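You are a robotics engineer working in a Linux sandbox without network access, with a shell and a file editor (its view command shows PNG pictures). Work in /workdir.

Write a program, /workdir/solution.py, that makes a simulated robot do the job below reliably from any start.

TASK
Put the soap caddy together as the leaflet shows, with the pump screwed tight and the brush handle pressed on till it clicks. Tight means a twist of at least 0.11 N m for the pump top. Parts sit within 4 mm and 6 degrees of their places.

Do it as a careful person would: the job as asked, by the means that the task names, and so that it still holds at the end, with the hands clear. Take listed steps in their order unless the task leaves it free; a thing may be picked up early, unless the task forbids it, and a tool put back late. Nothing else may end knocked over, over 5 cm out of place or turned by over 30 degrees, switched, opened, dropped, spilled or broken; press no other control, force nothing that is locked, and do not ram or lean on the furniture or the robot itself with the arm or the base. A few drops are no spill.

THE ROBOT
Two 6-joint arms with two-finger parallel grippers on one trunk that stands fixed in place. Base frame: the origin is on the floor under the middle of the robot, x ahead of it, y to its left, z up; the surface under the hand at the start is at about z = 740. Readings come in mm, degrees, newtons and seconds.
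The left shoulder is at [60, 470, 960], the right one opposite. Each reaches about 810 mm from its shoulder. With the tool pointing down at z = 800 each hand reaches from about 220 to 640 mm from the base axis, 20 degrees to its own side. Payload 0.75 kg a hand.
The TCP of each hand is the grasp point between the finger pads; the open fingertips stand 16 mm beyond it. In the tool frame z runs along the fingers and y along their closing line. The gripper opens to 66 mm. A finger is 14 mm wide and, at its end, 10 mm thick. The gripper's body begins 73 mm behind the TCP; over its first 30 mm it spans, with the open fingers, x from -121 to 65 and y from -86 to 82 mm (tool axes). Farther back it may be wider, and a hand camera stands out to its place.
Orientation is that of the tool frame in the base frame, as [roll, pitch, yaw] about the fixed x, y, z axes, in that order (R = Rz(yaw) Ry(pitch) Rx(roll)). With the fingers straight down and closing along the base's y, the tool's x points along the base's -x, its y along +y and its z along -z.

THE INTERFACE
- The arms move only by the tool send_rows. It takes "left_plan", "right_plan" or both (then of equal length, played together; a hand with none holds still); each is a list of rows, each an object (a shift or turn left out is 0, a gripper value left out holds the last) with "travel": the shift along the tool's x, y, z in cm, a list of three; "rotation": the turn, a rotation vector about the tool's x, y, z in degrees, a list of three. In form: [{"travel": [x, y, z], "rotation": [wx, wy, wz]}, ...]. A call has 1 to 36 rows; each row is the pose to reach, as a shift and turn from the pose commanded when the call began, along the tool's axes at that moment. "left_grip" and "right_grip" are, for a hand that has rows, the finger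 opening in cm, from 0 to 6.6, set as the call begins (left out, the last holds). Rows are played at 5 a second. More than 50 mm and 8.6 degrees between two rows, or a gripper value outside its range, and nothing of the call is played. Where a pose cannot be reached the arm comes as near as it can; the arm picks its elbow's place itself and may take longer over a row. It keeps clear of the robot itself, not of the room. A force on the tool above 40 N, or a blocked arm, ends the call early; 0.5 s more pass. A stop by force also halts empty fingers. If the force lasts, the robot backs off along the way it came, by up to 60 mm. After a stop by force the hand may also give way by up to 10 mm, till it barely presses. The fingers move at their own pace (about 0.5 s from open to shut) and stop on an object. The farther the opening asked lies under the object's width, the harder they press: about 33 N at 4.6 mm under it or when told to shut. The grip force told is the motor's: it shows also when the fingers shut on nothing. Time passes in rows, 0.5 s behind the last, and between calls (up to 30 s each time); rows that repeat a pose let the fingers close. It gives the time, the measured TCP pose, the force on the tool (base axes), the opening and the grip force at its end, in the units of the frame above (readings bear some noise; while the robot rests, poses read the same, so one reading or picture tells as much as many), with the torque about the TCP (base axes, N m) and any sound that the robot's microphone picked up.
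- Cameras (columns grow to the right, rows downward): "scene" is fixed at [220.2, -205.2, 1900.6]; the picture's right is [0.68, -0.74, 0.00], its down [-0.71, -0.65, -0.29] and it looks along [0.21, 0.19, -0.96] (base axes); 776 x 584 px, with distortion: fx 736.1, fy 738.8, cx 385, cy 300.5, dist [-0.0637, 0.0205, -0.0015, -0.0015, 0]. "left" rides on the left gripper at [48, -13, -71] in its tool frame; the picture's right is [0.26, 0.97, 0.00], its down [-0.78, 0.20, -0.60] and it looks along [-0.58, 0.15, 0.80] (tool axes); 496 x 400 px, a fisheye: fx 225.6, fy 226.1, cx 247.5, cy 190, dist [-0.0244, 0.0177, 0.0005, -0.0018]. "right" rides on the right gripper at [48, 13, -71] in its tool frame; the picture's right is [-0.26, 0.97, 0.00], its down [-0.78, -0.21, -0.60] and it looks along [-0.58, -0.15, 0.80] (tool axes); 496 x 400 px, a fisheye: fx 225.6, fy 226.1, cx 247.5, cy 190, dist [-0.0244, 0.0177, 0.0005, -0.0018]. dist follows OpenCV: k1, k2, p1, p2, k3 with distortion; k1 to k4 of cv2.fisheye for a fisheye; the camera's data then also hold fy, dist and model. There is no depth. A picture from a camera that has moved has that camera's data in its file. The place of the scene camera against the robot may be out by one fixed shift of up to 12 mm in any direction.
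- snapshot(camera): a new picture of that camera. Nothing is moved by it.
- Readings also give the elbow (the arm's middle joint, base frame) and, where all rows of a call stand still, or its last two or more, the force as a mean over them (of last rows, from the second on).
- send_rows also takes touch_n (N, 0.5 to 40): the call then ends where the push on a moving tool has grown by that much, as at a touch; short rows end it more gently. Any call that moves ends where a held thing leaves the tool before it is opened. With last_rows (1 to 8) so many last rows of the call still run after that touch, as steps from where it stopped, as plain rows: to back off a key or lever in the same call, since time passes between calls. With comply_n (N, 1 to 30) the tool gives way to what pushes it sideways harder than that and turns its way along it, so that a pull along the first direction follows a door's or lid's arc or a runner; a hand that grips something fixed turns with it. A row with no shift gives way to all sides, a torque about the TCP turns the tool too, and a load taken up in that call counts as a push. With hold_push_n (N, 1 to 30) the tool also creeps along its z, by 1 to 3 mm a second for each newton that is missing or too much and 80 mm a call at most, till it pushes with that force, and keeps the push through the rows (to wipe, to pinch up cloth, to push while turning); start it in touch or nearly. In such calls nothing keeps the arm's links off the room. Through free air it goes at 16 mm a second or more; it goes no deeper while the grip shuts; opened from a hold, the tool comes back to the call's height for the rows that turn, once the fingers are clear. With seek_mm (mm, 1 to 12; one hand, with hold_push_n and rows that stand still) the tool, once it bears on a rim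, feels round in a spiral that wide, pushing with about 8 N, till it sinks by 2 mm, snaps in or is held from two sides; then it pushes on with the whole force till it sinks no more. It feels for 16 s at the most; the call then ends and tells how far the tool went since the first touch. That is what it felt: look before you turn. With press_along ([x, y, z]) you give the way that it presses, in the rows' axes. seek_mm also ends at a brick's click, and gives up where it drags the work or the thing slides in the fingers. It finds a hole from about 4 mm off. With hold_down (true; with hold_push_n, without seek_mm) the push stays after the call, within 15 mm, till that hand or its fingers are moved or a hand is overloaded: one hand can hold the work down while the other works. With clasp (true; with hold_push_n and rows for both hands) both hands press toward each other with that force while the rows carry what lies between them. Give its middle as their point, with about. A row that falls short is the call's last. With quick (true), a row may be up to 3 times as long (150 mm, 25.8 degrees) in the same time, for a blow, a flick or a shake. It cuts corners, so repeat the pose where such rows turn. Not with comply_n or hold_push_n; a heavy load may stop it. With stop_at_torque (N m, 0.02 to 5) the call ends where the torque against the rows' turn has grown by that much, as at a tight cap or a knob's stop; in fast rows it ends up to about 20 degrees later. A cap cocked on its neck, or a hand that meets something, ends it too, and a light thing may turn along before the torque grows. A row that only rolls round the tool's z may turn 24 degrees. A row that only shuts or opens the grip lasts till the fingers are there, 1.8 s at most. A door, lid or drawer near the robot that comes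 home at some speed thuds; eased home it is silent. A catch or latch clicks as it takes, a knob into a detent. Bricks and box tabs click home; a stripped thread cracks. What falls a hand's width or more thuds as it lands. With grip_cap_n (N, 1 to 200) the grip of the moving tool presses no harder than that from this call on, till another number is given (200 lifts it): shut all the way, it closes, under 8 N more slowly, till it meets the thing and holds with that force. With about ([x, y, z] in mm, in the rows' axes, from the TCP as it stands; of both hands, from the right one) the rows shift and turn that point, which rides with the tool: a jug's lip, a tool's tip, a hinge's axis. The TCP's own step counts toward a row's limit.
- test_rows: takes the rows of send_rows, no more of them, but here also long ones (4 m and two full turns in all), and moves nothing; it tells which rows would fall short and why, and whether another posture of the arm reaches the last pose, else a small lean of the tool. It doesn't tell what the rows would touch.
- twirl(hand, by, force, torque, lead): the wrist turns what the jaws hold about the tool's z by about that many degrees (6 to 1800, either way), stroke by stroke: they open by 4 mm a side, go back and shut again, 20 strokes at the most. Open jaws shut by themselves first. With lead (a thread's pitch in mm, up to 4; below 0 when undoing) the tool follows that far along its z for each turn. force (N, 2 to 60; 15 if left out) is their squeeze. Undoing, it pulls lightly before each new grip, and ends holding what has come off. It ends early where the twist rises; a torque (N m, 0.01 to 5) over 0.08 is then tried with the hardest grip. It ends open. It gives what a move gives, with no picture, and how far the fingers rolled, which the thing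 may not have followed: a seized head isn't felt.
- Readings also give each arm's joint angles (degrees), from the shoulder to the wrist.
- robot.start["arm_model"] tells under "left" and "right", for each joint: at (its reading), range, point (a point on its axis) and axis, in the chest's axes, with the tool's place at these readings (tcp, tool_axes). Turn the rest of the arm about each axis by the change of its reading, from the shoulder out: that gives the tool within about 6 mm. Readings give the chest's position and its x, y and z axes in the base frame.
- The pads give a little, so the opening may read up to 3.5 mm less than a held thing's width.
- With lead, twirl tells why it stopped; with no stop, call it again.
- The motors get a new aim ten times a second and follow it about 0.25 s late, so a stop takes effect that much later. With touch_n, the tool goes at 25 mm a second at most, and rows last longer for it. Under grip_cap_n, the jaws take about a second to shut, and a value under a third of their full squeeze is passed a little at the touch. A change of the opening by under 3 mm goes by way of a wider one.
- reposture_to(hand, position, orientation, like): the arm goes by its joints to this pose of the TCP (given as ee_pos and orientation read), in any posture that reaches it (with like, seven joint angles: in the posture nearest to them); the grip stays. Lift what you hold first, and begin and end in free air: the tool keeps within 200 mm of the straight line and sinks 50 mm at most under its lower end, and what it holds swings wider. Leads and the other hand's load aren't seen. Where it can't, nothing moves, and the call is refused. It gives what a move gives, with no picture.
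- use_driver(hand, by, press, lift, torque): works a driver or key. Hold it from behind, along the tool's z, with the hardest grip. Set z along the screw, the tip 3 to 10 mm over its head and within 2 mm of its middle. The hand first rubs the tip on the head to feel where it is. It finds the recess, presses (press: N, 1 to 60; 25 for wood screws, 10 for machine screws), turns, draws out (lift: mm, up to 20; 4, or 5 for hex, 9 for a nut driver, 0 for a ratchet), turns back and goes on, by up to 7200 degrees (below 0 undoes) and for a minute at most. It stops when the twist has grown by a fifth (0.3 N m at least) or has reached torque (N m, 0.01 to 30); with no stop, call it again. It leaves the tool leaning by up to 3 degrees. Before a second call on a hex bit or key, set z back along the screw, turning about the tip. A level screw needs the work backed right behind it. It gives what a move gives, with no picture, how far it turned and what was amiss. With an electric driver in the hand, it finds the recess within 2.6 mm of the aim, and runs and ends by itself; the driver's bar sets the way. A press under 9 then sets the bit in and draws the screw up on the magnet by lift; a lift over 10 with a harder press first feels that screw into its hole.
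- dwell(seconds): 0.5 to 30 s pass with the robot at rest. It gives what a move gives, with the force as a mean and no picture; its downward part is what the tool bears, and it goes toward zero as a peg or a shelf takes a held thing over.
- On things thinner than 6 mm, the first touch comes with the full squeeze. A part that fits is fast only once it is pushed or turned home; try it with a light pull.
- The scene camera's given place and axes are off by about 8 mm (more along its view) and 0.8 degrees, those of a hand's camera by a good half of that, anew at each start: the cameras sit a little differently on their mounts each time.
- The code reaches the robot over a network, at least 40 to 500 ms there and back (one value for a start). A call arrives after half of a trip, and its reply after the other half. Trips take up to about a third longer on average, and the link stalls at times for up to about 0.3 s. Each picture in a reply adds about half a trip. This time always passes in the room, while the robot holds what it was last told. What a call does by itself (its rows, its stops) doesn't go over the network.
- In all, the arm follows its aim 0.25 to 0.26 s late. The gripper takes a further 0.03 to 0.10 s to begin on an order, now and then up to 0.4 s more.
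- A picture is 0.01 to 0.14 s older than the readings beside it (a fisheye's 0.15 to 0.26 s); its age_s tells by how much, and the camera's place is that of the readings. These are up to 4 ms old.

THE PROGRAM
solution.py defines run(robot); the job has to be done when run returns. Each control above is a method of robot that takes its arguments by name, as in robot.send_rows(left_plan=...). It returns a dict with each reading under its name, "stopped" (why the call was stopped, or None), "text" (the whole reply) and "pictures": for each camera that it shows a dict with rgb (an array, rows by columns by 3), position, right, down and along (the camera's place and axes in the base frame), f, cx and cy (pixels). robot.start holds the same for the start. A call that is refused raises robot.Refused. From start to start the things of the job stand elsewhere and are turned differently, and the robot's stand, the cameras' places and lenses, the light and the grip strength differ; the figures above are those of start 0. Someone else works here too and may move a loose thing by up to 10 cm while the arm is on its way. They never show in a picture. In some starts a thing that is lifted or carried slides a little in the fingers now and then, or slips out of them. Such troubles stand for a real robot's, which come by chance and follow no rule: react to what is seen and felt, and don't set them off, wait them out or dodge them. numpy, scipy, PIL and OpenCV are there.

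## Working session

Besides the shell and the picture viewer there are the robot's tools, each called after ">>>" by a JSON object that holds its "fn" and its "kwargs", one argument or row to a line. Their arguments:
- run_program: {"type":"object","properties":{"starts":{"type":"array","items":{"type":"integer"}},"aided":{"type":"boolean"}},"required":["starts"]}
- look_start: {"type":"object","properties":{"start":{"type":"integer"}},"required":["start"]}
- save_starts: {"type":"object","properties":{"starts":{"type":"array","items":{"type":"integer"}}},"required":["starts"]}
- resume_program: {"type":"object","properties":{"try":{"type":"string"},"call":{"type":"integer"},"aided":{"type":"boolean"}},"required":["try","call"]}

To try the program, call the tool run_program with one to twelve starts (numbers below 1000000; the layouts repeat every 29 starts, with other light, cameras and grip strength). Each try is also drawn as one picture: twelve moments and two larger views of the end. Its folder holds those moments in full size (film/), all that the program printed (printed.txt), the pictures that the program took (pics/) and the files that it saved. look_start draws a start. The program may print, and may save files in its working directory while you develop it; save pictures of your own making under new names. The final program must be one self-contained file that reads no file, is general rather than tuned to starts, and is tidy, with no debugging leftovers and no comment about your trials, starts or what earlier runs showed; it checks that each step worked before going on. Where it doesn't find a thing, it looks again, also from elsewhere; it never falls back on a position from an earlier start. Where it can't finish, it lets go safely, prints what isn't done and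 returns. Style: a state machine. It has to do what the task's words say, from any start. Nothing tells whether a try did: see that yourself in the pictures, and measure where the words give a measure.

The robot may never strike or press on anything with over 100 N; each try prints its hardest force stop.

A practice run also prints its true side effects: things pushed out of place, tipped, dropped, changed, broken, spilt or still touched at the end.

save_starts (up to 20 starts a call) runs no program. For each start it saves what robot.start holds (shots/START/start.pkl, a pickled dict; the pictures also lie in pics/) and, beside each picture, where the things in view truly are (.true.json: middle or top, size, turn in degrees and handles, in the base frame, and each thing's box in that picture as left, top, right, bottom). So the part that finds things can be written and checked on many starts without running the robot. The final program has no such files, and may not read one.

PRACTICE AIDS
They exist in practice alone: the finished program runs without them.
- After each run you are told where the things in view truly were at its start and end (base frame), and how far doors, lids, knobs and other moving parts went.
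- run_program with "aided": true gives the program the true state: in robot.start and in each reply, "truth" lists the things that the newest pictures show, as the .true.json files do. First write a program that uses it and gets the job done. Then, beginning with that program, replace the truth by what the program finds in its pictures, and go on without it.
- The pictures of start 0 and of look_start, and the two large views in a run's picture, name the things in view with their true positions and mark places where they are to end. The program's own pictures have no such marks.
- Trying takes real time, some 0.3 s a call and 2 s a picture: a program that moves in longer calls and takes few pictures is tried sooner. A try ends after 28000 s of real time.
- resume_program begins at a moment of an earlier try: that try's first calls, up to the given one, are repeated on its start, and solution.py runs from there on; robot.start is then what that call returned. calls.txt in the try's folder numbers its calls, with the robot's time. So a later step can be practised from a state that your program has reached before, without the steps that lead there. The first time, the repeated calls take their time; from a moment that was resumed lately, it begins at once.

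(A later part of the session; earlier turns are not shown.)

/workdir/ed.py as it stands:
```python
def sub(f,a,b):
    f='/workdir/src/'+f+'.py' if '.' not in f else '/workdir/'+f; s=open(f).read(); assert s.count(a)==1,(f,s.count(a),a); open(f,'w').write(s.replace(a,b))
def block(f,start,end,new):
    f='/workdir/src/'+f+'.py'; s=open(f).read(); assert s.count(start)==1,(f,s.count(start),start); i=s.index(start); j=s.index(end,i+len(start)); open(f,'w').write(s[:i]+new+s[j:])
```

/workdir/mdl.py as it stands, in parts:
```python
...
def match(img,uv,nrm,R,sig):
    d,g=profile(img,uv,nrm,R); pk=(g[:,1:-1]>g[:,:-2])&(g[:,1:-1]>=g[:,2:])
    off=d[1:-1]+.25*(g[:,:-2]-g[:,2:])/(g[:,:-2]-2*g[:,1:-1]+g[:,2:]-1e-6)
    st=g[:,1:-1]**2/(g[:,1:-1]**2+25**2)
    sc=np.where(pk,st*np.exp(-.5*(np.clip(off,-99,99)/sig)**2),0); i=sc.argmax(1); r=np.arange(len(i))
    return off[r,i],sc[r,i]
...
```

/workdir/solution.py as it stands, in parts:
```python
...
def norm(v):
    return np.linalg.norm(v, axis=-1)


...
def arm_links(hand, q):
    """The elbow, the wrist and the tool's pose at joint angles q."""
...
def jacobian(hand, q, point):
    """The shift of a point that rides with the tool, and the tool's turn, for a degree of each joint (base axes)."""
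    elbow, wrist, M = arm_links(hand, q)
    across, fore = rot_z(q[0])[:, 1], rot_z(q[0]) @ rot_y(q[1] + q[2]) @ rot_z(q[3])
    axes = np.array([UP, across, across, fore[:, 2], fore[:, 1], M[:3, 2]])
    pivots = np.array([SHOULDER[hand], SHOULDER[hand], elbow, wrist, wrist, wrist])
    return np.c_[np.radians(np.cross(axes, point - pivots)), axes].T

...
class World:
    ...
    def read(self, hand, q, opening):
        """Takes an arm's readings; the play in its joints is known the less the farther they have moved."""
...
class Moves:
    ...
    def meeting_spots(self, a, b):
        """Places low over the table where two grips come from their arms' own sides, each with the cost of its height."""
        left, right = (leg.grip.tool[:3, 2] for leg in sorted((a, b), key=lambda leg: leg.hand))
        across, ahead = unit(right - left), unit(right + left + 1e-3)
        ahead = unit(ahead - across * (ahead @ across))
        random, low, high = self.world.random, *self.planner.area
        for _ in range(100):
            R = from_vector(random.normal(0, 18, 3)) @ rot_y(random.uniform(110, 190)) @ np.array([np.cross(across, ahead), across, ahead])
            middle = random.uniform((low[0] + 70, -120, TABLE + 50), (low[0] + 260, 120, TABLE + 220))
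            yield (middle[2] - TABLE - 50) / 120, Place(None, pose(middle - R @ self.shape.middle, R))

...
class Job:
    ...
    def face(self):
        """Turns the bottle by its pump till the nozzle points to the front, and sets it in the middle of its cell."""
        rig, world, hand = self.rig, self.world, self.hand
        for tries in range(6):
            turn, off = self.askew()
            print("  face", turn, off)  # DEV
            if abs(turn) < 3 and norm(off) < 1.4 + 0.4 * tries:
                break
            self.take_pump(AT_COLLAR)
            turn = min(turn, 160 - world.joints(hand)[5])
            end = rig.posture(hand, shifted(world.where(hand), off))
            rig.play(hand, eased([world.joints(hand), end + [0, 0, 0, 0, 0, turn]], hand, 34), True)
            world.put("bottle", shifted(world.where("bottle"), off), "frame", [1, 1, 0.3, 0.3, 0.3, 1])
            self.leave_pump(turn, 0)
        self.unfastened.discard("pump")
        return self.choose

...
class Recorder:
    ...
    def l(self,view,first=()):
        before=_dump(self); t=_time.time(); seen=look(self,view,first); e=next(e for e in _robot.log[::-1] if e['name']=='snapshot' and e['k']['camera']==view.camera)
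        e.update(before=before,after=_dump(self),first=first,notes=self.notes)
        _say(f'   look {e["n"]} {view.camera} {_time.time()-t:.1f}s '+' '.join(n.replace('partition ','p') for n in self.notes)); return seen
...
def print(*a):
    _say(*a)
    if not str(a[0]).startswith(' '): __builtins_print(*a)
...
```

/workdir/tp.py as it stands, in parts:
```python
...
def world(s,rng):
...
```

```bash
cd /workdir; sed -n 402,541p src/e_world.py
```

```text
    # -- searching

    def search(self, view, name, poses, radius, cell=2.0):
        """The poses, each moved over the table to where the colours of the part and its riders suit best."""
        group = [name] + self.riders(name)
        shapes = [(SHAPES[n], inv(self.where(name)) @ self.where(n)) for n in group]
        return view.search(self.eye(view.camera), shapes, self.scenery(view.camera, group), poses, radius, cell)

    def find(self, view, name, spots, radius, least=FAIR_FIT):
        """Searches for a part that rests on the table near one of the spots, and keeps it if it is found."""
        rests, yaws, (height, lean) = RESTS[name]
        before, sigma = self.saved(), [25, 25, height, lean, lean, 10]
        self.put(name, I4, None, sigma)
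        rough = [self.search(view, name, [resting(name, r, xy, a) for a in yaws], radius, 3.0)[0] for xy in spots for r in rests]
        rough = [M for score, M in sorted(rough, key=lambda f: -f[0])[:4] if score > 0.15]
        trials = []
        for M, flip in itertools.product(rough, (0, 180) if name in ("dish", "stand") else (0,)):
            middle = apply(M, SHAPES[name].middle)
            score, M = self.search(view, name, spun(M, middle, flip + np.arange(-9, 10, 3) if len(yaws) > 1 else [0]), 14)[0]
            if score > 0.2 and not any(norm(between(M, t[2])) < 5 for t in trials):
                self.put(name, M, None, sigma)
                share, length, x, P = self.fit(view, name, M)
                trials.append((score + share * (length > 30), share, M, x, P))
        self.trials = sorted([t[:2] for t in trials])[::-1]  # DEV
        best = max(trials, key=lambda t: t[0], default=None)
        if best is None or best[0] < 1.08 or best[1] < least:
            self.restore(before)
            return False
        self.base[name], self.x, self.P = best[2:]
        self.loosen(name, [2, 2, height / 2, lean / 1.5, lean / 1.5, 2])
        return True

    def sighted(self, view, name, spots):
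        """The pose in which a part seems to rest on the table, in a list that is empty if it doesn't show."""
        before = self.saved()
        poses = [self.where(name)] if self.find(view, name, spots, 95) else []
        self.restore(before)
        return poses

    def strayed(self, views, name):
        """The likeliest poses of a part that has slid between the fingers, or of the pump that has turned or tipped on its bottle."""
        M, holder = self.where(name), self.holder[name]
        if holder in HANDS:
            plane, turns, reach = self.where(holder) @ PADS @ pose(R=rot_x(90)), [rot_z(a) for a in both_ways(42, 3)], 36
        else:
            plane, turns, reach = M @ pose(COLLAR_RIM * UP), [rot_z(a) for a in range(0, 360, 5)], 6
            turns += [from_vector(lean * rot_z(a)[:, 0]) for a in range(0, 360, 20) for lean in (10, 20)]
        poses = [plane @ pose(R=R) @ inv(plane) @ M for R in turns]
        shifts = np.array([plane[:3, :2] @ xy for xy in itertools.product(both_ways(reach, 2), repeat=2) if np.hypot(*xy) < reach + 1])
        scores = sum(view.outline_match(SHAPES[name], poses, shifts, self.parts([name] + self.riders(name))) for view in views)
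        best = zip(*np.unravel_index(np.argsort(-scores, axis=None)[:300], scores.shape))
        return distinct(name, (shifted(poses[i], shifts[j]) for i, j in best), 4)

    def aim_nozzle(self, views):
        """Turns the pump about its axis if the pictures show its nozzle better there; its round body says nothing about that."""
        M = self.where("pump")
        others, poses = self.parts(["pump"]) + [(PUMP_BODY, M)], [M @ pose(R=rot_z(a)) for a in range(0, 360, 3)]
        best = poses[sum(view.outline_match(NOZZLE, poses, np.zeros((1, 3)), others) for view in views).argmax()]

        def share(view, N):
            back = inv(view.eye)
            edges = Edges(view, NOZZLE, back @ N, [(shape, back @ T) for shape, T in others + view.arms + [(NOZZLE, N)]], 3)
            return edges.share(np.zeros(6)) if edges.count > 8 else 0.5

        now, then = (np.mean([share(view, N) for view in views]) for N in (M, best))
        print("   nozzle", round(between(M, best)[5]), round(now, 2), round(then, 2))  # DEV
        if abs(between(M, best)[5]) > 5 and then > max(now + 0.15, GOOD_FIT):
            self.put("pump", best, "bottle", [0.5, 0.5, 0.7, 0.7, 0.7, 3])
            for view in views:
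                self.refine(view, "pump")

    def hunt(self, views, name, low, high, cell):
        """The likeliest poses of a lost part, in any attitude, within a box: where the pictures agree on its colours."""
        skin, others = SHAPES[name].skin, self.parts([name] + self.riders(name))
        materials, kind = np.unique(skin[:, 3].astype(int), return_inverse=True)
        grid = np.stack(np.meshgrid(*(np.arange(a, b, cell) for a, b in zip(low, high)), indexing="ij"), -1)
        votes, seen = zip(*(view.evidence(grid.reshape(-1, 3), materials, others) for view in views))
        field = ((sum(votes) - 0.2) / (sum(seen)[:, None] + 0.5)).astype(np.float32).reshape(*grid.shape[:3], -1)
        field = np.pad(field, [(1, 1)] * 3 + [(0, 0)], constant_values=-1)
        soft = gaussian_filter(np.maximum(field, 0), [4 / cell] * 3 + [0], mode="constant") + 0.1 * field

        def score(field, middles, turns):
            cells = (middles[:, None] + (skin[:, :3] - SHAPES[name].middle) @ turns.transpose(0, 2, 1) - low) / cell + 1.5
            return field[(*np.moveaxis(np.clip(cells.astype(int), 0, np.array(field.shape[:3]) - 1), -1, 0), kind)].mean(1)

        count, random = 3000, self.random
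        level = np.array([1, 1, 1] if name in PLACED else [0, 0, 1])
        weight = np.maximum(soft[1:-1, 1:-1, 1:-1].max(3).ravel(), 0).astype(float) ** 2 + 1e-12
        angles = random.uniform(0, 360, (count, 3))
        angles[::2, :2] = np.round(angles[::2, :2] / 90) * 90
        turns = Rotation.from_euler("xyz", angles * level, degrees=True).as_matrix()
        on_skin = skin[random.integers(len(skin), size=count), :3] - SHAPES[name].middle
        middles = grid.reshape(-1, 3)[random.choice(len(weight), count, p=weight / weight.sum())] - np.einsum("nij,nj->ni", turns, on_skin)
        for step, size in enumerate(np.geomspace(14, 1.0, 9)):
            stage = soft if step < 6 else field
            scores = score(stage, middles, turns)
            keep = np.argsort(-scores)[:max(60, count >> step)]
            middles, turns, scores = middles[keep], turns[keep], scores[keep]
            for _ in range(5 + 5 * step):
                shift, turn = random.normal(0, size, (2, len(keep), 3)) * random.uniform(0, 1, (2, len(keep), 1))
                turned = Rotation.from_rotvec(turn * level * 1.3 / SHAPES[name].radius).as_matrix() @ turns
                tried = score(stage, middles + shift, turned)
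                better = tried > scores
                middles[better], turns[better], scores[better] = (middles + shift)[better], turned[better], tried[better]
        return distinct(name, [upright(name, pose(middles[k], turns[k]) @ pose(-SHAPES[name].middle)) for k in np.argsort(-scores)], 5)

    def leads(self, views, name, spots):
        """The spots of a grid over the table, the most promising first: where a lost part's main colour shows, then what is hidden."""
        points, others = spots.reshape(-1, 3), self.parts([name] + self.riders(name))
        material = np.bincount(SHAPES[name].skin[:, 3].astype(int)).argmax()
        votes, seen = zip(*(view.evidence(points, [material], others) for view in views))
        above = points.mean(0) + 9000 * UP
        covered = cast_all(others, above, unit(points - above))[0] < norm(points - above) + 6
        promise = gaussian_filter(np.where(covered, -1, (sum(votes)[:, 0] - 0.2) / (sum(seen) + 0.5)).reshape(spots.shape[:2]), 2).ravel()
        while promise.max() > -1:
            best = points[promise.argmax()]
            promise[norm(points - best) < 70] = -1
            yield best

    def adopt(self, views, name, poses, holder, sigma, least):
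        """Fits a part in the pictures from each of the poses, and keeps the best if that share of its edges is met."""
        before = self.saved()
        best = least, before
        self.trials = []  # DEV
        for M in poses:
            self.restore(before)
            self.put(name, M, holder, sigma)
            for view in views:
                share, _, x, P = self.fit(view, name)
                if share > 0.45:
                    self.x, self.P = x, P
            share = self.agreement(views, name) * (holder is not None or self.credible(views, name))
            self.trials.append(round(float(share), 2))  # DEV
            if share > best[0]:
                best = share, self.saved()
        self.restore(best[1])
        print("   adopt", name, self.trials, name in self.base and between(poses[0], self.where(name)))  # DEV
        return best[1] is not before

    def search_around(self, views, name, M, least):
```

```bash
cd /workdir; export OMP_NUM_THREADS=1 OPENBLAS_NUM_THREADS=1; python - <<'E'
from ed import *
sub('h_job','norm(off) < 1.4 + 0.4 * tries','norm(off) < 1.2 + 0.4 * tries')
E
cat > fin.sh <<'E'
#!/bin/bash
# builds the final solution.py from src
cd /workdir; python - <<'P'
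import glob,re
parts=[]
for f in sorted(glob.glob('src/[a-z]_*.py')):
    lines=[l for l in open(f).read().split('\n') if not re.match(r'from [a-z]_[a-z]* import \*',l) and not l.endswith('# DEV')]
    parts.append('\n'.join(lines).strip('\n'))
open('solution.py','w').write('\n\n\n'.join(parts)+'\n')
P
python -m py_compile solution.py
E
chmod +x fin.sh; sed -i '1a # ---------------------------------------------------------------- the robot'"'"'s own shapes\n' src/c_hand.py; head -5 src/c_hand.py; ./fin.sh; wc solution.py; grep -n -E 'DEV|open\(|pickle|truth|import' solution.py; python -m pyflakes solution.py 2>&1 | head; python - <<'E'
import ast,collections,re
src=open('/workdir/solution.py').read(); t=ast.parse(src)
words=collections.Counter(re.findall(r'[A-Za-z_][A-Za-z_0-9]*',src))
for n in ast.walk(t):
    if isinstance(n,(ast.FunctionDef,ast.ClassDef)) and words[n.name]<2: print('unused def',n.name)
    if isinstance(n,ast.FunctionDef):
        st={x.id for x in ast.walk(n) if isinstance(x,ast.Name) and isinstance(x.ctx,ast.Store)}|{a.arg for a in n.args.args}
        ld={x.id for x in ast.walk(n) if isinstance(x,ast.Name) and isinstance(x.ctx,ast.Load)}
        for v in st-ld-{'_','self'}: print('unused var',n.name,v)
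for n in t.body:
    if isinstance(n,ast.Assign):
        for x in ast.walk(n):
            if isinstance(x,ast.Name) and isinstance(x.ctx,ast.Store) and words[x.id]<2: print('unused const',x.id)
print(max(map(len,src.split('\n'))))
E
```

```text
from b_shape import *
# ---------------------------------------------------------------- the robot's own shapes

FINGER_TIP = np.array([(8.4, 0.7, 17.2), (-1.4, 0.1, 15.8), (-1.4, 2, 15.8)])
FINGER_WINDOW = np.array([(0.2, 2.8, -6.2), (-11.2, 5.7, -39.9)])
  2776  18229 144191 solution.py
7:import functools
8:import heapq
9:import itertools
10:from typing import NamedTuple
12:import cv2
13:import numpy as np
14:from scipy.ndimage import gaussian_filter
15:from scipy.spatial import ConvexHull
16:from scipy.spatial.transform import Rotation
python3.13: No module named pyflakes
unused var arm_things wrist
unused var meeting_spots high
154
```

```bash
cd /workdir; python - <<'E'
from ed import *
sub('c_hand','elbow, wrist, M = arm_links(hand, q)','elbow, _, M = arm_links(hand, q)')
sub('f_plan','random, low, high = self.world.random, *self.planner.area','random, low = self.world.random, self.planner.area[0]')
E
./fin.sh; grep -n '#' solution.py | grep -v -- '-- ' | cut -c1-170
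```

```text
132:SHOULDER_READ = {"left": np.array([60.0, 470.0, 960.0]), "right": np.array([60.0, -470.0, 960.0])}  # as the readings have them
133:SHOULDER = dict(SHOULDER_READ)  # where they truly are, as far as is known; the World keeps this up to date
521:# hue, its spread, then the ranges of saturation and of brightness against the mat's
764:# Independent causes of error in an arm's six joints and in its shoulder's place. The wrist is off by some degrees,
765:# but the fingertips only by some millimetres.
770:SURE_FIT, GOOD_FIT, FAIR_FIT = 0.75, 0.66, 0.58  # shares of a part's edges that the picture bears out
772:# How each part lies on the table: its poses at yaw 0, the yaws worth trying, and the doubt in its height and lean.
1321:    tool: np.ndarray  # the tool's pose in the part's frame
1323:    opening: float  # with which the fingers come and go
1377:    holder: object  # the part that takes it, or None for a pose in the base frame
1378:    seat: np.ndarray  # its pose there
1379:    gates: tuple = ()  # the heights over the seat at which it meets its guides
1380:    turns: tuple = (0,)  # the turns about its own z that make no difference
1381:    play: float = 0.0  # how far it can shift in its guides
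1382:    push: float = 5.0  # the newtons that take it home
1383:    drop: float = 4.0  # from how high it falls home when let go
1448:        self.cramped = False  # whether it makes do with shallow grips and with less room over the benches
1631:    then: object = None  # the leg of the other hand, which takes the part over in the air
1688:                things[0] = things[0][0], shifted(N, 3 * UP)  # the fingertips may touch what the part stands on
1857:STIFFNESS = np.array([3.5, 3.8, 3.8, 3.2, 3.8, 0.19])  # of the joints, N m a degree
1859:EMPTY, FIRM = 1.5, 5.0  # fingers that hold something are wider apart and press harder than this
2150:OVERVIEWS = ((400, 190, 960, -35, 0), (420, 90, 930, 25, -20), (400, 170, 920, -90, 15))  # x, y, z, yaw, lean
2151:AT_COLLAR, AT_HEAD, OVER_NOZZLE = 76.0, 94.0, 123.0  # heights of the tool along the pump
```

>>> {"fn": "run_program", "kwargs": {
  "starts": [1000,1001,1002,1003,1004,1005,1006,1007,1008,1009]
}}

```text
start 1000: the program ran to its end; ended at 1282 s after 516 calls; force stops 0; side effects: none; picture: runs/047_start1000/film.png
truly, at the start (base frame, mm): drip dish middle [374.0, -97.0, 758.0], turned -90.0 degrees; bamboo grid middle [566.0, -77.0, 744.0], turned 13.0 degrees; caddy frame middle [603.0, 179.0, 770.0], turned 102.0 degrees; bamboo partition middle [615.0, -186.0, 785.0], turned -85.0 degrees; bamboo partition middle [618.0, -231.0, 785.0], turned -85.0 degrees; soap bottle middle [386.0, -292.0, 795.0], turned 80.0 degrees; brush head middle [475.0, -214.0, 761.0], turned 15.0 degrees; cloth rail middle [450.0, 176.0, 747.0], turned -101.0 degrees; pump top middle [609.0, -359.0, 756.0], turned 119.0 degrees; brush handle middle [309.0, -255.0, 767.0], turned -162.0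 degrees; teal mailer left inner wall middle [363.0, -506.0, 741.0], turned to 0.0 degrees (shut 90.0, open 0.0); teal mailer left wall top middle [363.0, -540.0, 741.0], turned to 0.0 degrees (shut 90.0, open 0.0); parts stand middle [619.0, -236.0, 781.0], turned -85.0 degrees; teal mailer left outer wall middle [363.0, -575.0, 741.0], turned to -0.0 degrees (shut 90.0, open 0.0); teal mailer left back ear middle [452.0, -584.0, 741.0], turned to 0.0 degrees (shut 90.0, open 0.0); teal mailer left front ear middle [274.0, -584.0, 741.0], turned to -0.0 degrees (shut 90.0, open 0.0)
truly, at the end (base frame, mm): drip dish middle [375.0, -99.0, 758.0], turned -90.0 degrees; bamboo grid middle [360.0, -98.0, 754.0], turned -90.0 degrees; caddy frame middle [360.0, -99.0, 788.0], turned 90.0 degrees; bamboo partition middle [360.0, -140.0, 795.0], turned 90.0 degrees; bamboo partition middle [360.0, -58.0, 795.0], turned -90.0 degrees; soap bottle middle [360.0, -29.0, 813.0], turned -121.0 degrees; brush head middle [360.0, -169.0, 779.0], turned 75.0 degrees; cloth rail middle [412.0, -98.0, 822.0], turned 90.0 degrees; pump top middle [349.0, -29.0, 847.0], turned -89.0 degrees; brush handle middle [360.0, -169.0, 818.0], turned -147.0 degrees; compression nut middle [360.0, 435.0, 751.0], turned -90.0 degrees; teal mailer left inner wall middle [363.0, -506.0, 741.0], turned to 0.0 degrees (shut 90.0, open 0.0); check valve middle [350.0, 365.0, 754.0], turned -90.0 degrees; teal mailer left wall top middle [363.0, -540.0, 741.0], turned to 0.0 degrees (shut 90.0, open 0.0); teal mailer left front ear middle [274.0, -584.0, 741.0], turned to -0.0 degrees (shut 90.0, open 0.0); teal mailer left outer wall middle [363.0, -575.0, 741.0], turned to -0.0 degrees (shut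 90.0, open 0.0)
truly, parts that move: teal mailer left inner wall turns from 90 (shut) to 0 (open) degrees: 0 at the start, 0 to 0 on the way, 0 at the end; teal mailer left wall top turns from 90 (shut) to 0 (open) degrees: 0 at the start, 0 to 0 on the way, 0 at the end; teal mailer left outer wall turns from 90 (shut) to 0 (open) degrees: -0 at the start, -0 to -0 on the way, -0 at the end; teal mailer left back ear turns from 90 (shut) to 0 (open) degrees: 0 at the start, 0 to 0 on the way, 0 at the end; teal mailer left front ear turns from 90 (shut) to 0 (open) degrees: -0 at the start, -0 to -0 on the way, -0 at the end; teal mailer left lid wing turns from 90 (shut) to 0 (open) degrees: 0 at the start, 0 to 0 on the way, 0 at the end; teal mailer front wall turns from 90 (shut) to 0 (open) degrees: 0 at the start, 0 to 0 on the way, 0 at the end
In insert: the frame catches
In insert: the frame catches
The soap caddy is together.

start 1001: the program ran to its end; ended at 1458 s after 549 calls; force stops 0; side effects: none; picture: runs/047_start1001/film.png
truly, at the start (base frame, mm): drip dish middle [319.0, -5.0, 758.0], turned -83.0 degrees; bamboo grid middle [441.0, 7.0, 744.0], turned -92.0 degrees; caddy frame middle [528.0, 283.0, 770.0], turned -102.0 degrees; bamboo partition middle [550.0, -203.0, 785.0], turned -91.0 degrees; bamboo partition middle [549.0, -248.0, 785.0], turned -91.0 degrees; soap bottle middle [342.0, -205.0, 795.0], turned 127.0 degrees; brush head middle [433.0, -252.0, 761.0], turned -18.0 degrees; cloth rail middle [364.0, 229.0, 747.0], turned -104.0 degrees; pump top middle [627.0, -329.0, 757.0], turned 92.0 degrees; brush handle middle [550.0, -94.0, 767.0], turned -62.0 degrees; check valve middle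 [300.0, 367.0, 754.0], turned -90.0 degrees; parts stand middle [549.0, -253.0, 781.0], turned -91.0 degrees; hose nozzle middle [405.0, 390.0, 762.0], turned -90.0 degrees; teal mailer left inner wall middle [313.0, -456.0, 741.0], turned to 0.0 degrees (shut 90.0, open 0.0); check valve middle [300.0, 415.0, 754.0], turned -90.0 degrees; teal mailer left wall top middle [313.0, -490.0, 741.0], turned to 0.0 degrees (shut 90.0, open 0.0)
truly, at the end (base frame, mm): drip dish middle [319.0, -4.0, 758.0], turned -83.0 degrees; bamboo grid middle [304.0, -6.0, 754.0], turned 97.0 degrees; caddy frame middle [306.0, -5.0, 788.0], turned -83.0 degrees; bamboo partition middle [311.0, -46.0, 795.0], turned 97.0 degrees; bamboo partition middle [301.0, 35.0, 795.0], turned -83.0 degrees; soap bottle middle [296.0, 63.0, 813.0], turned 14.0 degrees; brush head middle [313.0, -74.0, 779.0], turned 20.0 degrees; cloth rail middle [355.0, 0.0, 822.0], turned 97.0 degrees; pump top middle [285.0, 61.0, 847.0], turned -80.0 degrees; brush handle middle [313.0, -74.0, 818.0], turned -22.0 degrees; compression nut middle [310.0, 485.0, 751.0], turned -90.0 degrees; check valve middle [300.0, 415.0, 754.0], turned -90.0 degrees; teal mailer left wall top middle [313.0, -490.0, 741.0], turned to 0.0 degrees (shut 90.0, open 0.0); teal mailer left inner wall middle [313.0, -456.0, 741.0], turned to 0.0 degrees (shut 90.0, open 0.0); teal mailer left outer wall middle [313.0, -525.0, 741.0], turned to -0.0 degrees (shut 90.0, open 0.0); hose nozzle middle [405.0, 460.0, 762.0], turned -90.0 degrees
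truly, parts that move: teal mailer left inner wall turns from 90 (shut) to 0 (open) degrees: 0 at the start, 0 to 0 on the way, 0 at the end; teal mailer left wall top turns from 90 (shut) to 0 (open) degrees: 0 at the start, 0 to 0 on the way, 0 at the end; teal mailer left outer wall turns from 90 (shut) to 0 (open) degrees: -0 at the start, -0 to -0 on the way, -0 at the end; teal mailer left front ear turns from 90 (shut) to 0 (open) degrees: -0 at the start, -0 to -0 on the way, -0 at the end; teal mailer left back ear turns from 90 (shut) to 0 (open) degrees: 0 at the start, 0 to 0 on the way, 0 at the end; teal mailer front wall turns from 90 (shut) to 0 (open) degrees: 0 at the start, 0 to 0 on the way, 0 at the end; teal mailer back wall turns from 90 (shut) to 0 (open) degrees: -0 at the start, -0 to -0 on the way, -0 at the end; teal mailer left lid wing turns from 90 (shut) to 0 (open) degrees: 0 at the start, 0 to 0 on the way, 0 at the end
In insert: the partition 1 catches
In approach: the head isn't where it should be
In carry: the left arm stopped: stopped in row 9 (left hand): the held thing left the tool; the commanded pose is now the measured one
The soap caddy is together.

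start 1002: the program ran to its end; ended at 1138 s after 459 calls; force stops 0; side effects: none; picture: runs/047_start1002/film.png
truly, at the start (base frame, mm): drip dish middle [350.0, 2.0, 758.0], turned -91.0 degrees; bamboo grid middle [533.0, 14.0, 744.0], turned 137.0 degrees; caddy frame middle [512.0, 229.0, 770.0], turned -93.0 degrees; bamboo partition middle [571.0, -153.0, 785.0], turned -87.0 degrees; bamboo partition middle [573.0, -198.0, 785.0], turned -87.0 degrees; soap bottle middle [284.0, -173.0, 795.0], turned -51.0 degrees; brush head middle [395.0, -223.0, 761.0], turned 66.0 degrees; cloth rail middle [345.0, 242.0, 747.0], turned -77.0 degrees; pump top middle [482.0, -81.0, 756.0], turned -100.0 degrees; brush handle middle [337.0, -307.0, 767.0], turned 60.0 degrees; parts stand middle [574.0, -203.0, 781.0], turned -87.0 degrees; check valve middle [300.0, 367.0, 754.0], turned -90.0 degrees; teal mailer left inner wall middle [313.0, -456.0, 741.0], turned to 0.0 degrees (shut 90.0, open 0.0); hose nozzle middle [405.0, 390.0, 762.0], turned -90.0 degrees; teal mailer left wall top middle [313.0, -490.0, 741.0], turned to 0.0 degrees (shut 90.0, open 0.0); check valve middle [300.0, 415.0, 754.0], turned -90.0 degrees
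truly, at the end (base frame, mm): drip dish middle [350.0, 2.0, 758.0], turned -91.0 degrees; bamboo grid middle [336.0, 2.0, 754.0], turned 88.0 degrees; caddy frame middle [336.0, 3.0, 788.0], turned -91.0 degrees; bamboo partition middle [335.0, -38.0, 795.0], turned -91.0 degrees; bamboo partition middle [337.0, 44.0, 795.0], turned -91.0 degrees; soap bottle middle [339.0, 73.0, 813.0], turned -130.0 degrees; brush head middle [334.0, -68.0, 779.0], turned 124.0 degrees; cloth rail middle [387.0, 1.0, 822.0], turned -91.0 degrees; pump top middle [328.0, 73.0, 847.0], turned -92.0 degrees; brush handle middle [334.0, -68.0, 818.0], turned 89.0 degrees; compression nut middle [310.0, 485.0, 751.0], turned -90.0 degrees; check valve middle [300.0, 415.0, 754.0], turned -90.0 degrees; teal mailer left inner wall middle [313.0, -456.0, 741.0], turned to 0.0 degrees (shut 90.0, open 0.0); teal mailer left wall top middle [313.0, -490.0, 741.0], turned to 0.0 degrees (shut 90.0, open 0.0); teal mailer left outer wall middle [313.0, -525.0, 741.0], turned to -0.0 degrees (shut 90.0, open 0.0); hose nozzle middle [405.0, 460.0, 762.0], turned -90.0 degrees
truly, parts that move: teal mailer left inner wall turns from 90 (shut) to 0 (open) degrees: 0 at the start, 0 to 0 on the way, 0 at the end; teal mailer left wall top turns from 90 (shut) to 0 (open) degrees: 0 at the start, 0 to 0 on the way, 0 at the end; teal mailer left outer wall turns from 90 (shut) to 0 (open) degrees: -0 at the start, -0 to -0 on the way, -0 at the end; teal mailer left front ear turns from 90 (shut) to 0 (open) degrees: -0 at the start, -0 to -0 on the way, -0 at the end; teal mailer left back ear turns from 90 (shut) to 0 (open) degrees: 0 at the start, 0 to 0 on the way, 0 at the end; teal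 mailer front wall turns from 90 (shut) to 0 (open) degrees: 0 at the start, 0 to 0 on the way, 0 at the end
The soap caddy is together.

start 1003: the program ran to its end; ended at 1675 s after 596 calls; force stops 0; side effects: none; picture: runs/047_start1003/film.png
truly, at the start (base frame, mm): drip dish middle [368.0, -2.0, 758.0], turned -91.0 degrees; bamboo grid middle [476.0, -18.0, 744.0], turned -87.0 degrees; caddy frame middle [545.0, 246.0, 770.0], turned 100.0 degrees; bamboo partition middle [596.0, 0.0, 785.0], turned -83.0 degrees; bamboo partition middle [602.0, -45.0, 785.0], turned -83.0 degrees; soap bottle middle [300.0, -193.0, 795.0], turned -30.0 degrees; brush head middle [391.0, -226.0, 761.0], turned -103.0 degrees; cloth rail middle [385.0, 296.0, 747.0], turned -97.0 degrees; pump top middle [513.0, 35.0, 756.0], turned 94.0 degrees; brush handle middle [571.0, -160.0, 767.0], turned -85.0 degrees; parts stand middle [602.0, -50.0, 781.0], turned -83.0 degrees; teal mailer left inner wall middle [363.0, -406.0, 741.0], turned to 0.0 degrees (shut 90.0, open 0.0); teal mailer left wall top middle [363.0, -440.0, 741.0], turned to 0.0 degrees (shut 90.0, open 0.0); check valve middle [350.0, 417.0, 754.0], turned -90.0 degrees; teal mailer left outer wall middle [363.0, -475.0, 741.0], turned to -0.0 degrees (shut 90.0, open 0.0); teal mailer left back ear middle [452.0, -484.0, 741.0], turned to 0.0 degrees (shut 90.0, open 0.0)
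truly, at the end (base frame, mm): drip dish middle [369.0, -3.0, 758.0], turned -91.0 degrees; bamboo grid middle [355.0, -2.0, 754.0], turned -92.0 degrees; caddy frame middle [356.0, -2.0, 788.0], turned -91.0 degrees; bamboo partition middle [355.0, -43.0, 795.0], turned -91.0 degrees; bamboo partition middle [357.0, 39.0, 795.0], turned -91.0 degrees; soap bottle middle [358.0, 69.0, 813.0], turned 165.0 degrees; brush head middle [352.0, -73.0, 779.0], turned -38.0 degrees; cloth rail middle [406.0, -3.0, 822.0], turned -91.0 degrees; pump top middle [348.0, 69.0, 847.0], turned -89.0 degrees; brush handle middle [352.0, -73.0, 818.0], turned -48.0 degrees; check valve middle [350.0, 417.0, 754.0], turned -90.0 degrees; compression nut middle [360.0, 535.0, 751.0], turned -90.0 degrees; teal mailer left front ear middle [274.0, -484.0, 741.0], turned to -0.0 degrees (shut 90.0, open 0.0); teal mailer left outer wall middle [363.0, -475.0, 741.0], turned to -0.0 degrees (shut 90.0, open 0.0); teal mailer left wall top middle [363.0, -440.0, 741.0], turned to 0.0 degrees (shut 90.0, open 0.0); teal mailer left inner wall middle [363.0, -406.0, 741.0], turned to 0.0 degrees (shut 90.0, open 0.0)
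truly, parts that move: teal mailer left inner wall turns from 90 (shut) to 0 (open) degrees: 0 at the start, 0 to 0 on the way, 0 at the end; teal mailer left wall top turns from 90 (shut) to 0 (open) degrees: 0 at the start, 0 to 0 on the way, 0 at the end; teal mailer left outer wall turns from 90 (shut) to 0 (open) degrees: -0 at the start, -0 to -0 on the way, -0 at the end; teal mailer left back ear turns from 90 (shut) to 0 (open) degrees: 0 at the start, 0 to 0 on the way, 0 at the end; teal mailer left front ear turns from 90 (shut) to 0 (open) degrees: -0 at the start, -0 to -0 on the way, -0 at the end; teal mailer front wall turns from 90 (shut) to 0 (open) degrees: 0 at the start, 0 to 0 on the way, 0 at the end; teal mailer left lid wing turns from 90 (shut) to 0 (open) degrees: 0 at the start, 0 to 0 on the way, 0 at the end
The frame has moved.
In lift: the frame has left the fingers
In recover: the left arm stopped: stopped in row 1 (left hand): the held thing left the tool; the commanded pose is now the measured one
In insert: the frame catches
In insert: the frame catches
In insert: the frame catches
In insert: the partition 1 catches
In lift: the right arm stopped: stopped in row 6 (right hand): the held thing left the tool; the commanded pose is now the measured one
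The soap caddy is together.

start 1004: the program ran to its end; ended at 1140 s after 481 calls; force stops 0; side effects: none; picture: runs/047_start1004/film.png
truly, at the start (base frame, mm): drip dish middle [373.0, 1.0, 758.0], turned -81.0 degrees; bamboo grid middle [513.0, -119.0, 744.0], turned -102.0 degrees; caddy frame middle [558.0, 288.0, 770.0], turned 113.0 degrees; bamboo partition middle [620.0, -196.0, 785.0], turned -92.0 degrees; bamboo partition middle [618.0, -241.0, 785.0], turned -92.0 degrees; soap bottle middle [327.0, -198.0, 795.0], turned 109.0 degrees; brush head middle [413.0, -225.0, 761.0], turned -96.0 degrees; cloth rail middle [372.0, 239.0, 747.0], turned -94.0 degrees; pump top middle [549.0, -99.0, 764.0], turned -136.0 degrees; brush handle middle [500.0, -288.0, 767.0], turned -91.0 degrees; check valve middle [350.0, 367.0, 754.0], turned -90.0 degrees; hose nozzle middle [455.0, 390.0, 762.0], turned -90.0 degrees; check valve middle [350.0, 415.0, 754.0], turned -90.0 degrees; teal mailer left inner wall middle [363.0, -456.0, 741.0], turned to 0.0 degrees (shut 90.0, open 0.0); parts stand middle [618.0, -246.0, 781.0], turned -92.0 degrees
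truly, at the end (base frame, mm): drip dish middle [373.0, 1.0, 758.0], turned -82.0 degrees; bamboo grid middle [360.0, -2.0, 754.0], turned -82.0 degrees; caddy frame middle [360.0, -1.0, 788.0], turned 99.0 degrees; bamboo partition middle [365.0, -41.0, 795.0], turned -82.0 degrees; bamboo partition middle [353.0, 40.0, 795.0], turned -82.0 degrees; soap bottle middle [347.0, 68.0, 813.0], turned -34.0 degrees; brush head middle [370.0, -72.0, 779.0], turned -28.0 degrees; cloth rail middle [410.0, 6.0, 822.0], turned -82.0 degrees; pump top middle [337.0, 67.0, 847.0], turned -80.0 degrees; brush handle middle [370.0, -72.0, 818.0], turned -37.0 degrees; compression nut middle [360.0, 485.0, 751.0], turned -90.0 degrees; check valve middle [350.0, 415.0, 754.0], turned -90.0 degrees; teal mailer left front ear middle [274.0, -534.0, 741.0], turned to -0.0 degrees (shut 90.0, open 0.0); teal mailer left inner wall middle [363.0, -456.0, 741.0], turned to 0.0 degrees (shut 90.0, open 0.0); teal mailer left wall top middle [363.0, -490.0, 741.0], turned to 0.0 degrees (shut 90.0, open 0.0); teal mailer left outer wall middle [363.0, -525.0, 741.0], turned to -0.0 degrees (shut 90.0, open 0.0)
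truly, parts that move: teal mailer left inner wall turns from 90 (shut) to 0 (open) degrees: 0 at the start, 0 to 0 on the way, 0 at the end; teal mailer left wall top turns from 90 (shut) to 0 (open) degrees: 0 at the start, 0 to 0 on the way, 0 at the end; teal mailer left front ear turns from 90 (shut) to 0 (open) degrees: -0 at the start, -0 to -0 on the way, -0 at the end; teal mailer left outer wall turns from 90 (shut) to 0 (open) degrees: -0 at the start, -0 to -0 on the way, -0 at the end; teal mailer left back ear turns from 90 (shut) to 0 (open) degrees: 0 at the start, 0 to 0 on the way, 0 at the end; teal mailer front wall turns from 90 (shut) to 0 (open) degrees: 0 at the start, 0 to 0 on the way, 0 at the end
The frame has moved.
The soap caddy is together.

start 1005: the program ran to its end; ended at 1246 s after 482 calls; force stops 0; side effects: none; picture: runs/047_start1005/film.png
truly, at the start (base frame, mm): drip dish middle [366.0, 96.0, 758.0], turned -91.0 degrees; bamboo grid middle [535.0, 144.0, 744.0], turned 89.0 degrees; caddy frame middle [627.0, 366.0, 770.0], turned 54.0 degrees; bamboo partition middle [618.0, -30.0, 785.0], turned -93.0 degrees; bamboo partition middle [616.0, -75.0, 785.0], turned -93.0 degrees; soap bottle middle [348.0, -77.0, 795.0], turned 21.0 degrees; brush head middle [406.0, -186.0, 761.0], turned -63.0 degrees; cloth rail middle [450.0, 352.0, 747.0], turned -88.0 degrees; pump top middle [520.0, 150.0, 764.0], turned 55.0 degrees; brush handle middle [515.0, -27.0, 767.0], turned 69.0 degrees; teal mailer left inner wall middle [363.0, -356.0, 741.0], turned to 0.0 degrees (shut 90.0, open 0.0); parts stand middle [616.0, -80.0, 781.0], turned -93.0 degrees; teal mailer left wall top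 middle [363.0, -390.0, 741.0], turned to 0.0 degrees (shut 90.0, open 0.0); teal mailer left outer wall middle [363.0, -425.0, 741.0], turned to -0.0 degrees (shut 90.0, open 0.0); check valve middle [350.0, 467.0, 754.0], turned -90.0 degrees; teal mailer left front ear middle [274.0, -434.0, 741.0], turned to -0.0 degrees (shut 90.0, open 0.0)
truly, at the end (base frame, mm): drip dish middle [366.0, 96.0, 758.0], turned -91.0 degrees; bamboo grid middle [352.0, 96.0, 754.0], turned -92.0 degrees; caddy frame middle [353.0, 97.0, 788.0], turned -91.0 degrees; bamboo partition middle [352.0, 56.0, 795.0], turned -91.0 degrees; bamboo partition middle [354.0, 137.0, 795.0], turned -91.0 degrees; soap bottle middle [354.0, 167.0, 813.0], turned -31.0 degrees; brush head middle [350.0, 26.0, 779.0], turned -18.0 degrees; cloth rail middle [403.0, 96.0, 822.0], turned -91.0 degrees; pump top middle [344.0, 168.0, 847.0], turned -91.0 degrees; brush handle middle [350.0, 26.0, 818.0], turned 97.0 degrees; check valve middle [350.0, 467.0, 754.0], turned -90.0 degrees; check valve middle [350.0, 515.0, 754.0], turned -90.0 degrees; teal mailer left front ear middle [274.0, -434.0, 741.0], turned to -0.0 degrees (shut 90.0, open 0.0); teal mailer left outer wall middle [363.0, -425.0, 741.0], turned to -0.0 degrees (shut 90.0, open 0.0); teal mailer front wall middle [273.0, -550.0, 741.0], turned to 0.0 degrees (shut 90.0, open 0.0); teal mailer left wall top middle [363.0, -390.0, 741.0], turned to 0.0 degrees (shut 90.0, open 0.0)
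truly, parts that move: teal mailer left inner wall turns from 90 (shut) to 0 (open) degrees: 0 at the start, 0 to 0 on the way, 0 at the end; teal mailer left wall top turns from 90 (shut) to 0 (open) degrees: 0 at the start, 0 to 0 on the way, 0 at the end; teal mailer left outer wall turns from 90 (shut) to 0 (open) degrees: -0 at the start, -0 to -0 on the way, -0 at the end; teal mailer left front ear turns from 90 (shut) to 0 (open) degrees: -0 at the start, -0 to -0 on the way, -0 at the end; teal mailer front wall turns from 90 (shut) to 0 (open) degrees: 0 at the start, 0 to 0 on the way, 0 at the end; teal mailer left back ear turns from 90 (shut) to 0 (open) degrees: 0 at the start, 0 to 0 on the way, 0 at the end
The soap caddy is together.

start 1006: the program ran to its end; ended at 1218 s after 480 calls; force stops 0; side effects: none; picture: runs/047_start1006/film.png
truly, at the start (base frame, mm): drip dish middle [422.0, 29.0, 758.0], turned -90.0 degrees; bamboo grid middle [607.0, 46.0, 744.0], turned -105.0 degrees; caddy frame middle [621.0, 346.0, 770.0], turned -110.0 degrees; bamboo partition middle [660.0, -105.0, 785.0], turned -90.0 degrees; bamboo partition middle [660.0, -150.0, 785.0], turned -90.0 degrees; soap bottle middle [384.0, -151.0, 795.0], turned 140.0 degrees; brush head middle [501.0, -248.0, 761.0], turned 49.0 degrees; cloth rail middle [451.0, 271.0, 747.0], turned -101.0 degrees; pump top middle [582.0, -260.0, 756.0], turned -82.0 degrees; brush handle middle [518.0, -120.0, 767.0], turned -8.0 degrees; teal mailer left inner wall middle [413.0, -406.0, 741.0], turned to 0.0 degrees (shut 90.0, open 0.0); teal mailer left wall top middle [413.0, -440.0, 741.0], turned to 0.0 degrees (shut 90.0, open 0.0);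 parts stand middle [660.0, -155.0, 781.0], turned -90.0 degrees; teal mailer left front ear middle [324.0, -484.0, 741.0], turned to -0.0 degrees (shut 90.0, open 0.0)
truly, at the end (base frame, mm): drip dish middle [423.0, 29.0, 758.0], turned -90.0 degrees; bamboo grid middle [409.0, 29.0, 754.0], turned -91.0 degrees; caddy frame middle [409.0, 30.0, 788.0], turned 90.0 degrees; bamboo partition middle [409.0, -12.0, 795.0], turned -90.0 degrees; bamboo partition middle [410.0, 70.0, 795.0], turned -90.0 degrees; soap bottle middle [411.0, 99.0, 813.0], turned -114.0 degrees; brush head middle [407.0, -42.0, 779.0], turned 105.0 degrees; cloth rail middle [460.0, 29.0, 822.0], turned -90.0 degrees; pump top middle [401.0, 99.0, 847.0], turned -90.0 degrees; brush handle middle [407.0, -42.0, 818.0], turned 22.0 degrees; teal mailer left front ear middle [324.0, -484.0, 741.0], turned to -0.0 degrees (shut 90.0, open 0.0); check valve middle [400.0, 465.0, 754.0], turned -90.0 degrees; check valve middle [400.0, 417.0, 754.0], turned -90.0 degrees; compression nut middle [410.0, 535.0, 751.0], turned -90.0 degrees; teal mailer left outer wall middle [413.0, -475.0, 741.0], turned to -0.0 degrees (shut 90.0, open 0.0); teal mailer left wall top middle [413.0, -440.0, 741.0], turned to 0.0 degrees (shut 90.0, open 0.0)
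truly, parts that move: teal mailer left inner wall turns from 90 (shut) to 0 (open) degrees: 0 at the start, 0 to 0 on the way, 0 at the end; teal mailer left wall top turns from 90 (shut) to 0 (open) degrees: 0 at the start, 0 to 0 on the way, 0 at the end; teal mailer left front ear turns from 90 (shut) to 0 (open) degrees: -0 at the start, -0 to -0 on the way, -0 at the end; teal mailer left outer wall turns from 90 (shut) to 0 (open) degrees: -0 at the start, -0 to -0 on the way, -0 at the end; teal mailer front wall turns from 90 (shut) to 0 (open) degrees: 0 at the start, 0 to 0 on the way, 0 at the end; teal mailer left back ear turns from 90 (shut) to 0 (open) degrees: 0 at the start, 0 to 0 on the way, 0 at the end; teal mailer left lid wing turns from 90 (shut) to 0 (open) degrees: 0 at the start, 0 to 0 on the way, 0 at the end
In insert: the frame catches
The soap caddy is together.

start 1007: the program ran to its end; ended at 1260 s after 499 calls; force stops 0; side effects: none; picture: runs/047_start1007/film.png
truly, at the start (base frame, mm): drip dish middle [422.0, -81.0, 758.0], turned -90.0 degrees; bamboo grid middle [614.0, -12.0, 744.0], turned -161.0 degrees; caddy frame middle [679.0, 212.0, 770.0], turned -139.0 degrees; bamboo partition middle [674.0, -170.0, 785.0], turned -100.0 degrees; bamboo partition middle [666.0, -214.0, 785.0], turned -100.0 degrees; soap bottle middle [576.0, -285.0, 795.0], turned -106.0 degrees; brush head middle [376.0, -319.0, 761.0], turned -167.0 degrees; cloth rail middle [459.0, 165.0, 747.0], turned -84.0 degrees; pump top middle [471.0, -250.0, 756.0], turned 86.0 degrees; brush handle middle [622.0, -362.0, 767.0], turned -158.0 degrees; check valve middle [400.0, 317.0, 754.0], turned -90.0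 degrees; teal mailer left inner wall middle [413.0, -506.0, 741.0], turned to 0.0 degrees (shut 90.0, open 0.0); teal mailer left wall top middle [413.0, -540.0, 741.0], turned to 0.0 degrees (shut 90.0, open 0.0); check valve middle [400.0, 365.0, 754.0], turned -90.0 degrees; hose nozzle middle [505.0, 340.0, 762.0], turned -90.0 degrees; teal mailer left outer wall middle [413.0, -575.0, 741.0], turned to -0.0 degrees (shut 90.0, open 0.0)
truly, at the end (base frame, mm): drip dish middle [421.0, -81.0, 758.0], turned -90.0 degrees; bamboo grid middle [407.0, -80.0, 754.0], turned -90.0 degrees; caddy frame middle [407.0, -81.0, 788.0], turned 91.0 degrees; bamboo partition middle [407.0, -122.0, 795.0], turned -90.0 degrees; bamboo partition middle [407.0, -41.0, 795.0], turned -89.0 degrees; soap bottle middle [408.0, -10.0, 813.0], turned 162.0 degrees; brush head middle [408.0, -150.0, 779.0], turned -105.0 degrees; cloth rail middle [456.0, -80.0, 822.0], turned 90.0 degrees; pump top middle [397.0, -10.0, 847.0], turned -91.0 degrees; brush handle middle [408.0, -150.0, 818.0], turned -81.0 degrees; compression nut middle [410.0, 435.0, 751.0], turned -90.0 degrees; teal mailer left front ear middle [324.0, -584.0, 741.0], turned to -0.0 degrees (shut 90.0, open 0.0); teal mailer left inner wall middle [413.0, -506.0, 741.0], turned to 0.0 degrees (shut 90.0, open 0.0); check valve middle [400.0, 365.0, 754.0], turned -90.0 degrees; teal mailer left wall top middle [413.0, -540.0, 741.0], turned to 0.0 degrees (shut 90.0, open 0.0); teal mailer left outer wall middle [413.0, -575.0, 741.0], turned to -0.0 degrees (shut 90.0, open 0.0)
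truly, parts that move: teal mailer left inner wall turns from 90 (shut) to 0 (open) degrees: 0 at the start, 0 to 0 on the way, 0 at the end; teal mailer left wall top turns from 90 (shut) to 0 (open) degrees: 0 at the start, 0 to 0 on the way, 0 at the end; teal mailer left outer wall turns from 90 (shut) to 0 (open) degrees: -0 at the start, -0 to -0 on the way, -0 at the end; teal mailer left front ear turns from 90 (shut) to 0 (open) degrees: -0 at the start, -0 to -0 on the way, -0 at the end; teal mailer front wall turns from 90 (shut) to 0 (open) degrees: 0 at the start, 0 to 0 on the way, 0 at the end; teal mailer left back ear turns from 90 (shut) to 0 (open) degrees: 0 at the start, 0 to 0 on the way, 0 at the end; teal mailer left lid wing turns from 90 (shut) to 0 (open) degrees: 0 at the start, 0 to 0 on the way, 0 at the end
The soap caddy is together.

start 1008: the program ran to its end; ended at 1426 s after 546 calls; force stops 0; side effects: none; picture: runs/047_start1008/film.png
truly, at the start (base frame, mm): drip dish middle [309.0, -14.0, 758.0], turned -91.0 degrees; bamboo grid middle [490.0, 23.0, 744.0], turned -173.0 degrees; caddy frame middle [551.0, 211.0, 770.0], turned 86.0 degrees; bamboo partition middle [546.0, -160.0, 785.0], turned -68.0 degrees; bamboo partition middle [563.0, -202.0, 785.0], turned -68.0 degrees; soap bottle middle [341.0, -186.0, 795.0], turned -98.0 degrees; brush head middle [334.0, -298.0, 761.0], turned 45.0 degrees; cloth rail middle [373.0, 234.0, 747.0], turned -62.0 degrees; pump top middle [429.0, -32.0, 756.0], turned 46.0 degrees; brush handle middle [473.0, -186.0, 767.0], turned 100.0 degrees; parts stand middle [565.0, -207.0, 781.0], turned -68.0 degrees; teal mailer left inner wall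 middle [313.0, -456.0, 741.0], turned to 0.0 degrees (shut 90.0, open 0.0); teal mailer left wall top middle [313.0, -490.0, 741.0], turned to 0.0 degrees (shut 90.0, open 0.0); check valve middle [300.0, 367.0, 754.0], turned -90.0 degrees; hose nozzle middle [405.0, 390.0, 762.0], turned -90.0 degrees; teal mailer left back ear middle [402.0, -534.0, 741.0], turned to 0.0 degrees (shut 90.0, open 0.0)
truly, at the end (base frame, mm): drip dish middle [309.0, -14.0, 758.0], turned -91.0 degrees; bamboo grid middle [295.0, -13.0, 754.0], turned 89.0 degrees; caddy frame middle [296.0, -13.0, 788.0], turned 89.0 degrees; bamboo partition middle [295.0, -54.0, 795.0], turned -91.0 degrees; bamboo partition middle [296.0, 28.0, 795.0], turned -91.0 degrees; soap bottle middle [296.0, 57.0, 813.0], turned 72.0 degrees; brush head middle [295.0, -84.0, 779.0], turned 102.0 degrees; cloth rail middle [346.0, -14.0, 822.0], turned 89.0 degrees; pump top middle [286.0, 57.0, 847.0], turned -90.0 degrees; brush handle middle [295.0, -84.0, 818.0], turned 134.0 degrees; compression nut middle [310.0, 485.0, 751.0], turned -90.0 degrees; check valve middle [300.0, 415.0, 754.0], turned -90.0 degrees; teal mailer left inner wall middle [313.0, -456.0, 741.0], turned to 0.0 degrees (shut 90.0, open 0.0); teal mailer left wall top middle [313.0, -490.0, 741.0], turned to 0.0 degrees (shut 90.0, open 0.0); hose nozzle middle [405.0, 460.0, 762.0], turned -90.0 degrees; teal mailer left outer wall middle [313.0, -525.0, 741.0], turned to -0.0 degrees (shut 90.0, open 0.0)
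truly, parts that move: teal mailer left inner wall turns from 90 (shut) to 0 (open) degrees: 0 at the start, 0 to 0 on the way, 0 at the end; teal mailer left wall top turns from 90 (shut) to 0 (open) degrees: 0 at the start, 0 to 0 on the way, 0 at the end; teal mailer left back ear turns from 90 (shut) to 0 (open) degrees: 0 at the start, 0 to 0 on the way, 0 at the end; teal mailer left outer wall turns from 90 (shut) to 0 (open) degrees: -0 at the start, -0 to -0 on the way, -0 at the end; teal mailer left front ear turns from 90 (shut) to 0 (open) degrees: -0 at the start, -0 to -0 on the way, -0 at the end; teal mailer front wall turns from 90 (shut) to 0 (open) degrees: 0 at the start, 0 to 0 on the way, 0 at the end; teal mailer left lid wing turns from 90 (shut) to 0 (open) degrees: 0 at the start, 0 to 0 on the way, 0 at the end
In insert: the frame catches
In insert: the frame catches
In insert: the pump has slid in the fingers
The soap caddy is together.

start 1009: the program ran to its end; ended at 1161 s after 490 calls; force stops 0; side effects: none; picture: runs/047_start1009/film.png
truly, at the start (base frame, mm): drip dish middle [316.0, -26.0, 758.0], turned -95.0 degrees; bamboo grid middle [516.0, -56.0, 744.0], turned 18.0 degrees; caddy frame middle [549.0, 255.0, 770.0], turned 69.0 degrees; bamboo partition middle [565.0, -151.0, 785.0], turned -90.0 degrees; bamboo partition middle [565.0, -196.0, 785.0], turned -90.0 degrees; soap bottle middle [284.0, -267.0, 795.0], turned -122.0 degrees; brush head middle [398.0, -209.0, 761.0], turned -110.0 degrees; cloth rail middle [342.0, 253.0, 747.0], turned -93.0 degrees; pump top middle [607.0, -249.0, 756.0], turned 65.0 degrees; brush handle middle [476.0, -261.0, 767.0], turned 167.0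 degrees; check valve middle [300.0, 367.0, 754.0], turned -90.0 degrees; parts stand middle [565.0, -201.0, 781.0], turned -90.0 degrees; hose nozzle middle [405.0, 390.0, 762.0], turned -90.0 degrees; check valve middle [300.0, 415.0, 754.0], turned -90.0 degrees; teal mailer left inner wall middle [313.0, -456.0, 741.0], turned to 0.0 degrees (shut 90.0, open 0.0); teal mailer left wall top middle [313.0, -490.0, 741.0], turned to 0.0 degrees (shut 90.0, open 0.0)
truly, at the end (base frame, mm): drip dish middle [316.0, -26.0, 758.0], turned -95.0 degrees; bamboo grid middle [302.0, -24.0, 754.0], turned -95.0 degrees; caddy frame middle [302.0, -24.0, 788.0], turned 86.0 degrees; bamboo partition middle [298.0, -65.0, 795.0], turned 85.0 degrees; bamboo partition middle [305.0, 17.0, 795.0], turned -95.0 degrees; soap bottle middle [306.0, 47.0, 813.0], turned 129.0 degrees; brush head middle [296.0, -95.0, 779.0], turned -56.0 degrees; cloth rail middle [353.0, -28.0, 822.0], turned 85.0 degrees; pump top middle [296.0, 48.0, 847.0], turned -93.0 degrees; brush handle middle [296.0, -95.0, 818.0], turned -153.0 degrees; compression nut middle [310.0, 485.0, 751.0], turned -90.0 degrees; check valve middle [300.0, 415.0, 754.0], turned -90.0 degrees; teal mailer left wall top middle [313.0, -490.0, 741.0], turned to 0.0 degrees (shut 90.0, open 0.0); teal mailer left inner wall middle [313.0, -456.0, 741.0], turned to 0.0 degrees (shut 90.0, open 0.0); hose nozzle middle [405.0, 460.0, 762.0], turned -90.0 degrees; teal mailer left outer wall middle [313.0, -525.0, 741.0], turned to -0.0 degrees (shut 90.0, open 0.0)
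truly, parts that move: teal mailer left inner wall turns from 90 (shut) to 0 (open) degrees: 0 at the start, 0 to 0 on the way, 0 at the end; teal mailer left wall top turns from 90 (shut) to 0 (open) degrees: 0 at the start, 0 to 0 on the way, 0 at the end; teal mailer left outer wall turns from 90 (shut) to 0 (open) degrees: -0 at the start, -0 to -0 on the way, -0 at the end; teal mailer left front ear turns from 90 (shut) to 0 (open) degrees: -0 at the start, -0 to -0 on the way, -0 at the end; teal mailer left back ear turns from 90 (shut) to 0 (open) degrees: 0 at the start, 0 to 0 on the way, 0 at the end; teal mailer left lid wing turns from 90 (shut) to 0 (open) degrees: 0 at the start, 0 to 0 on the way, 0 at the end
In insert: the frame catches
The soap caddy is together.
```

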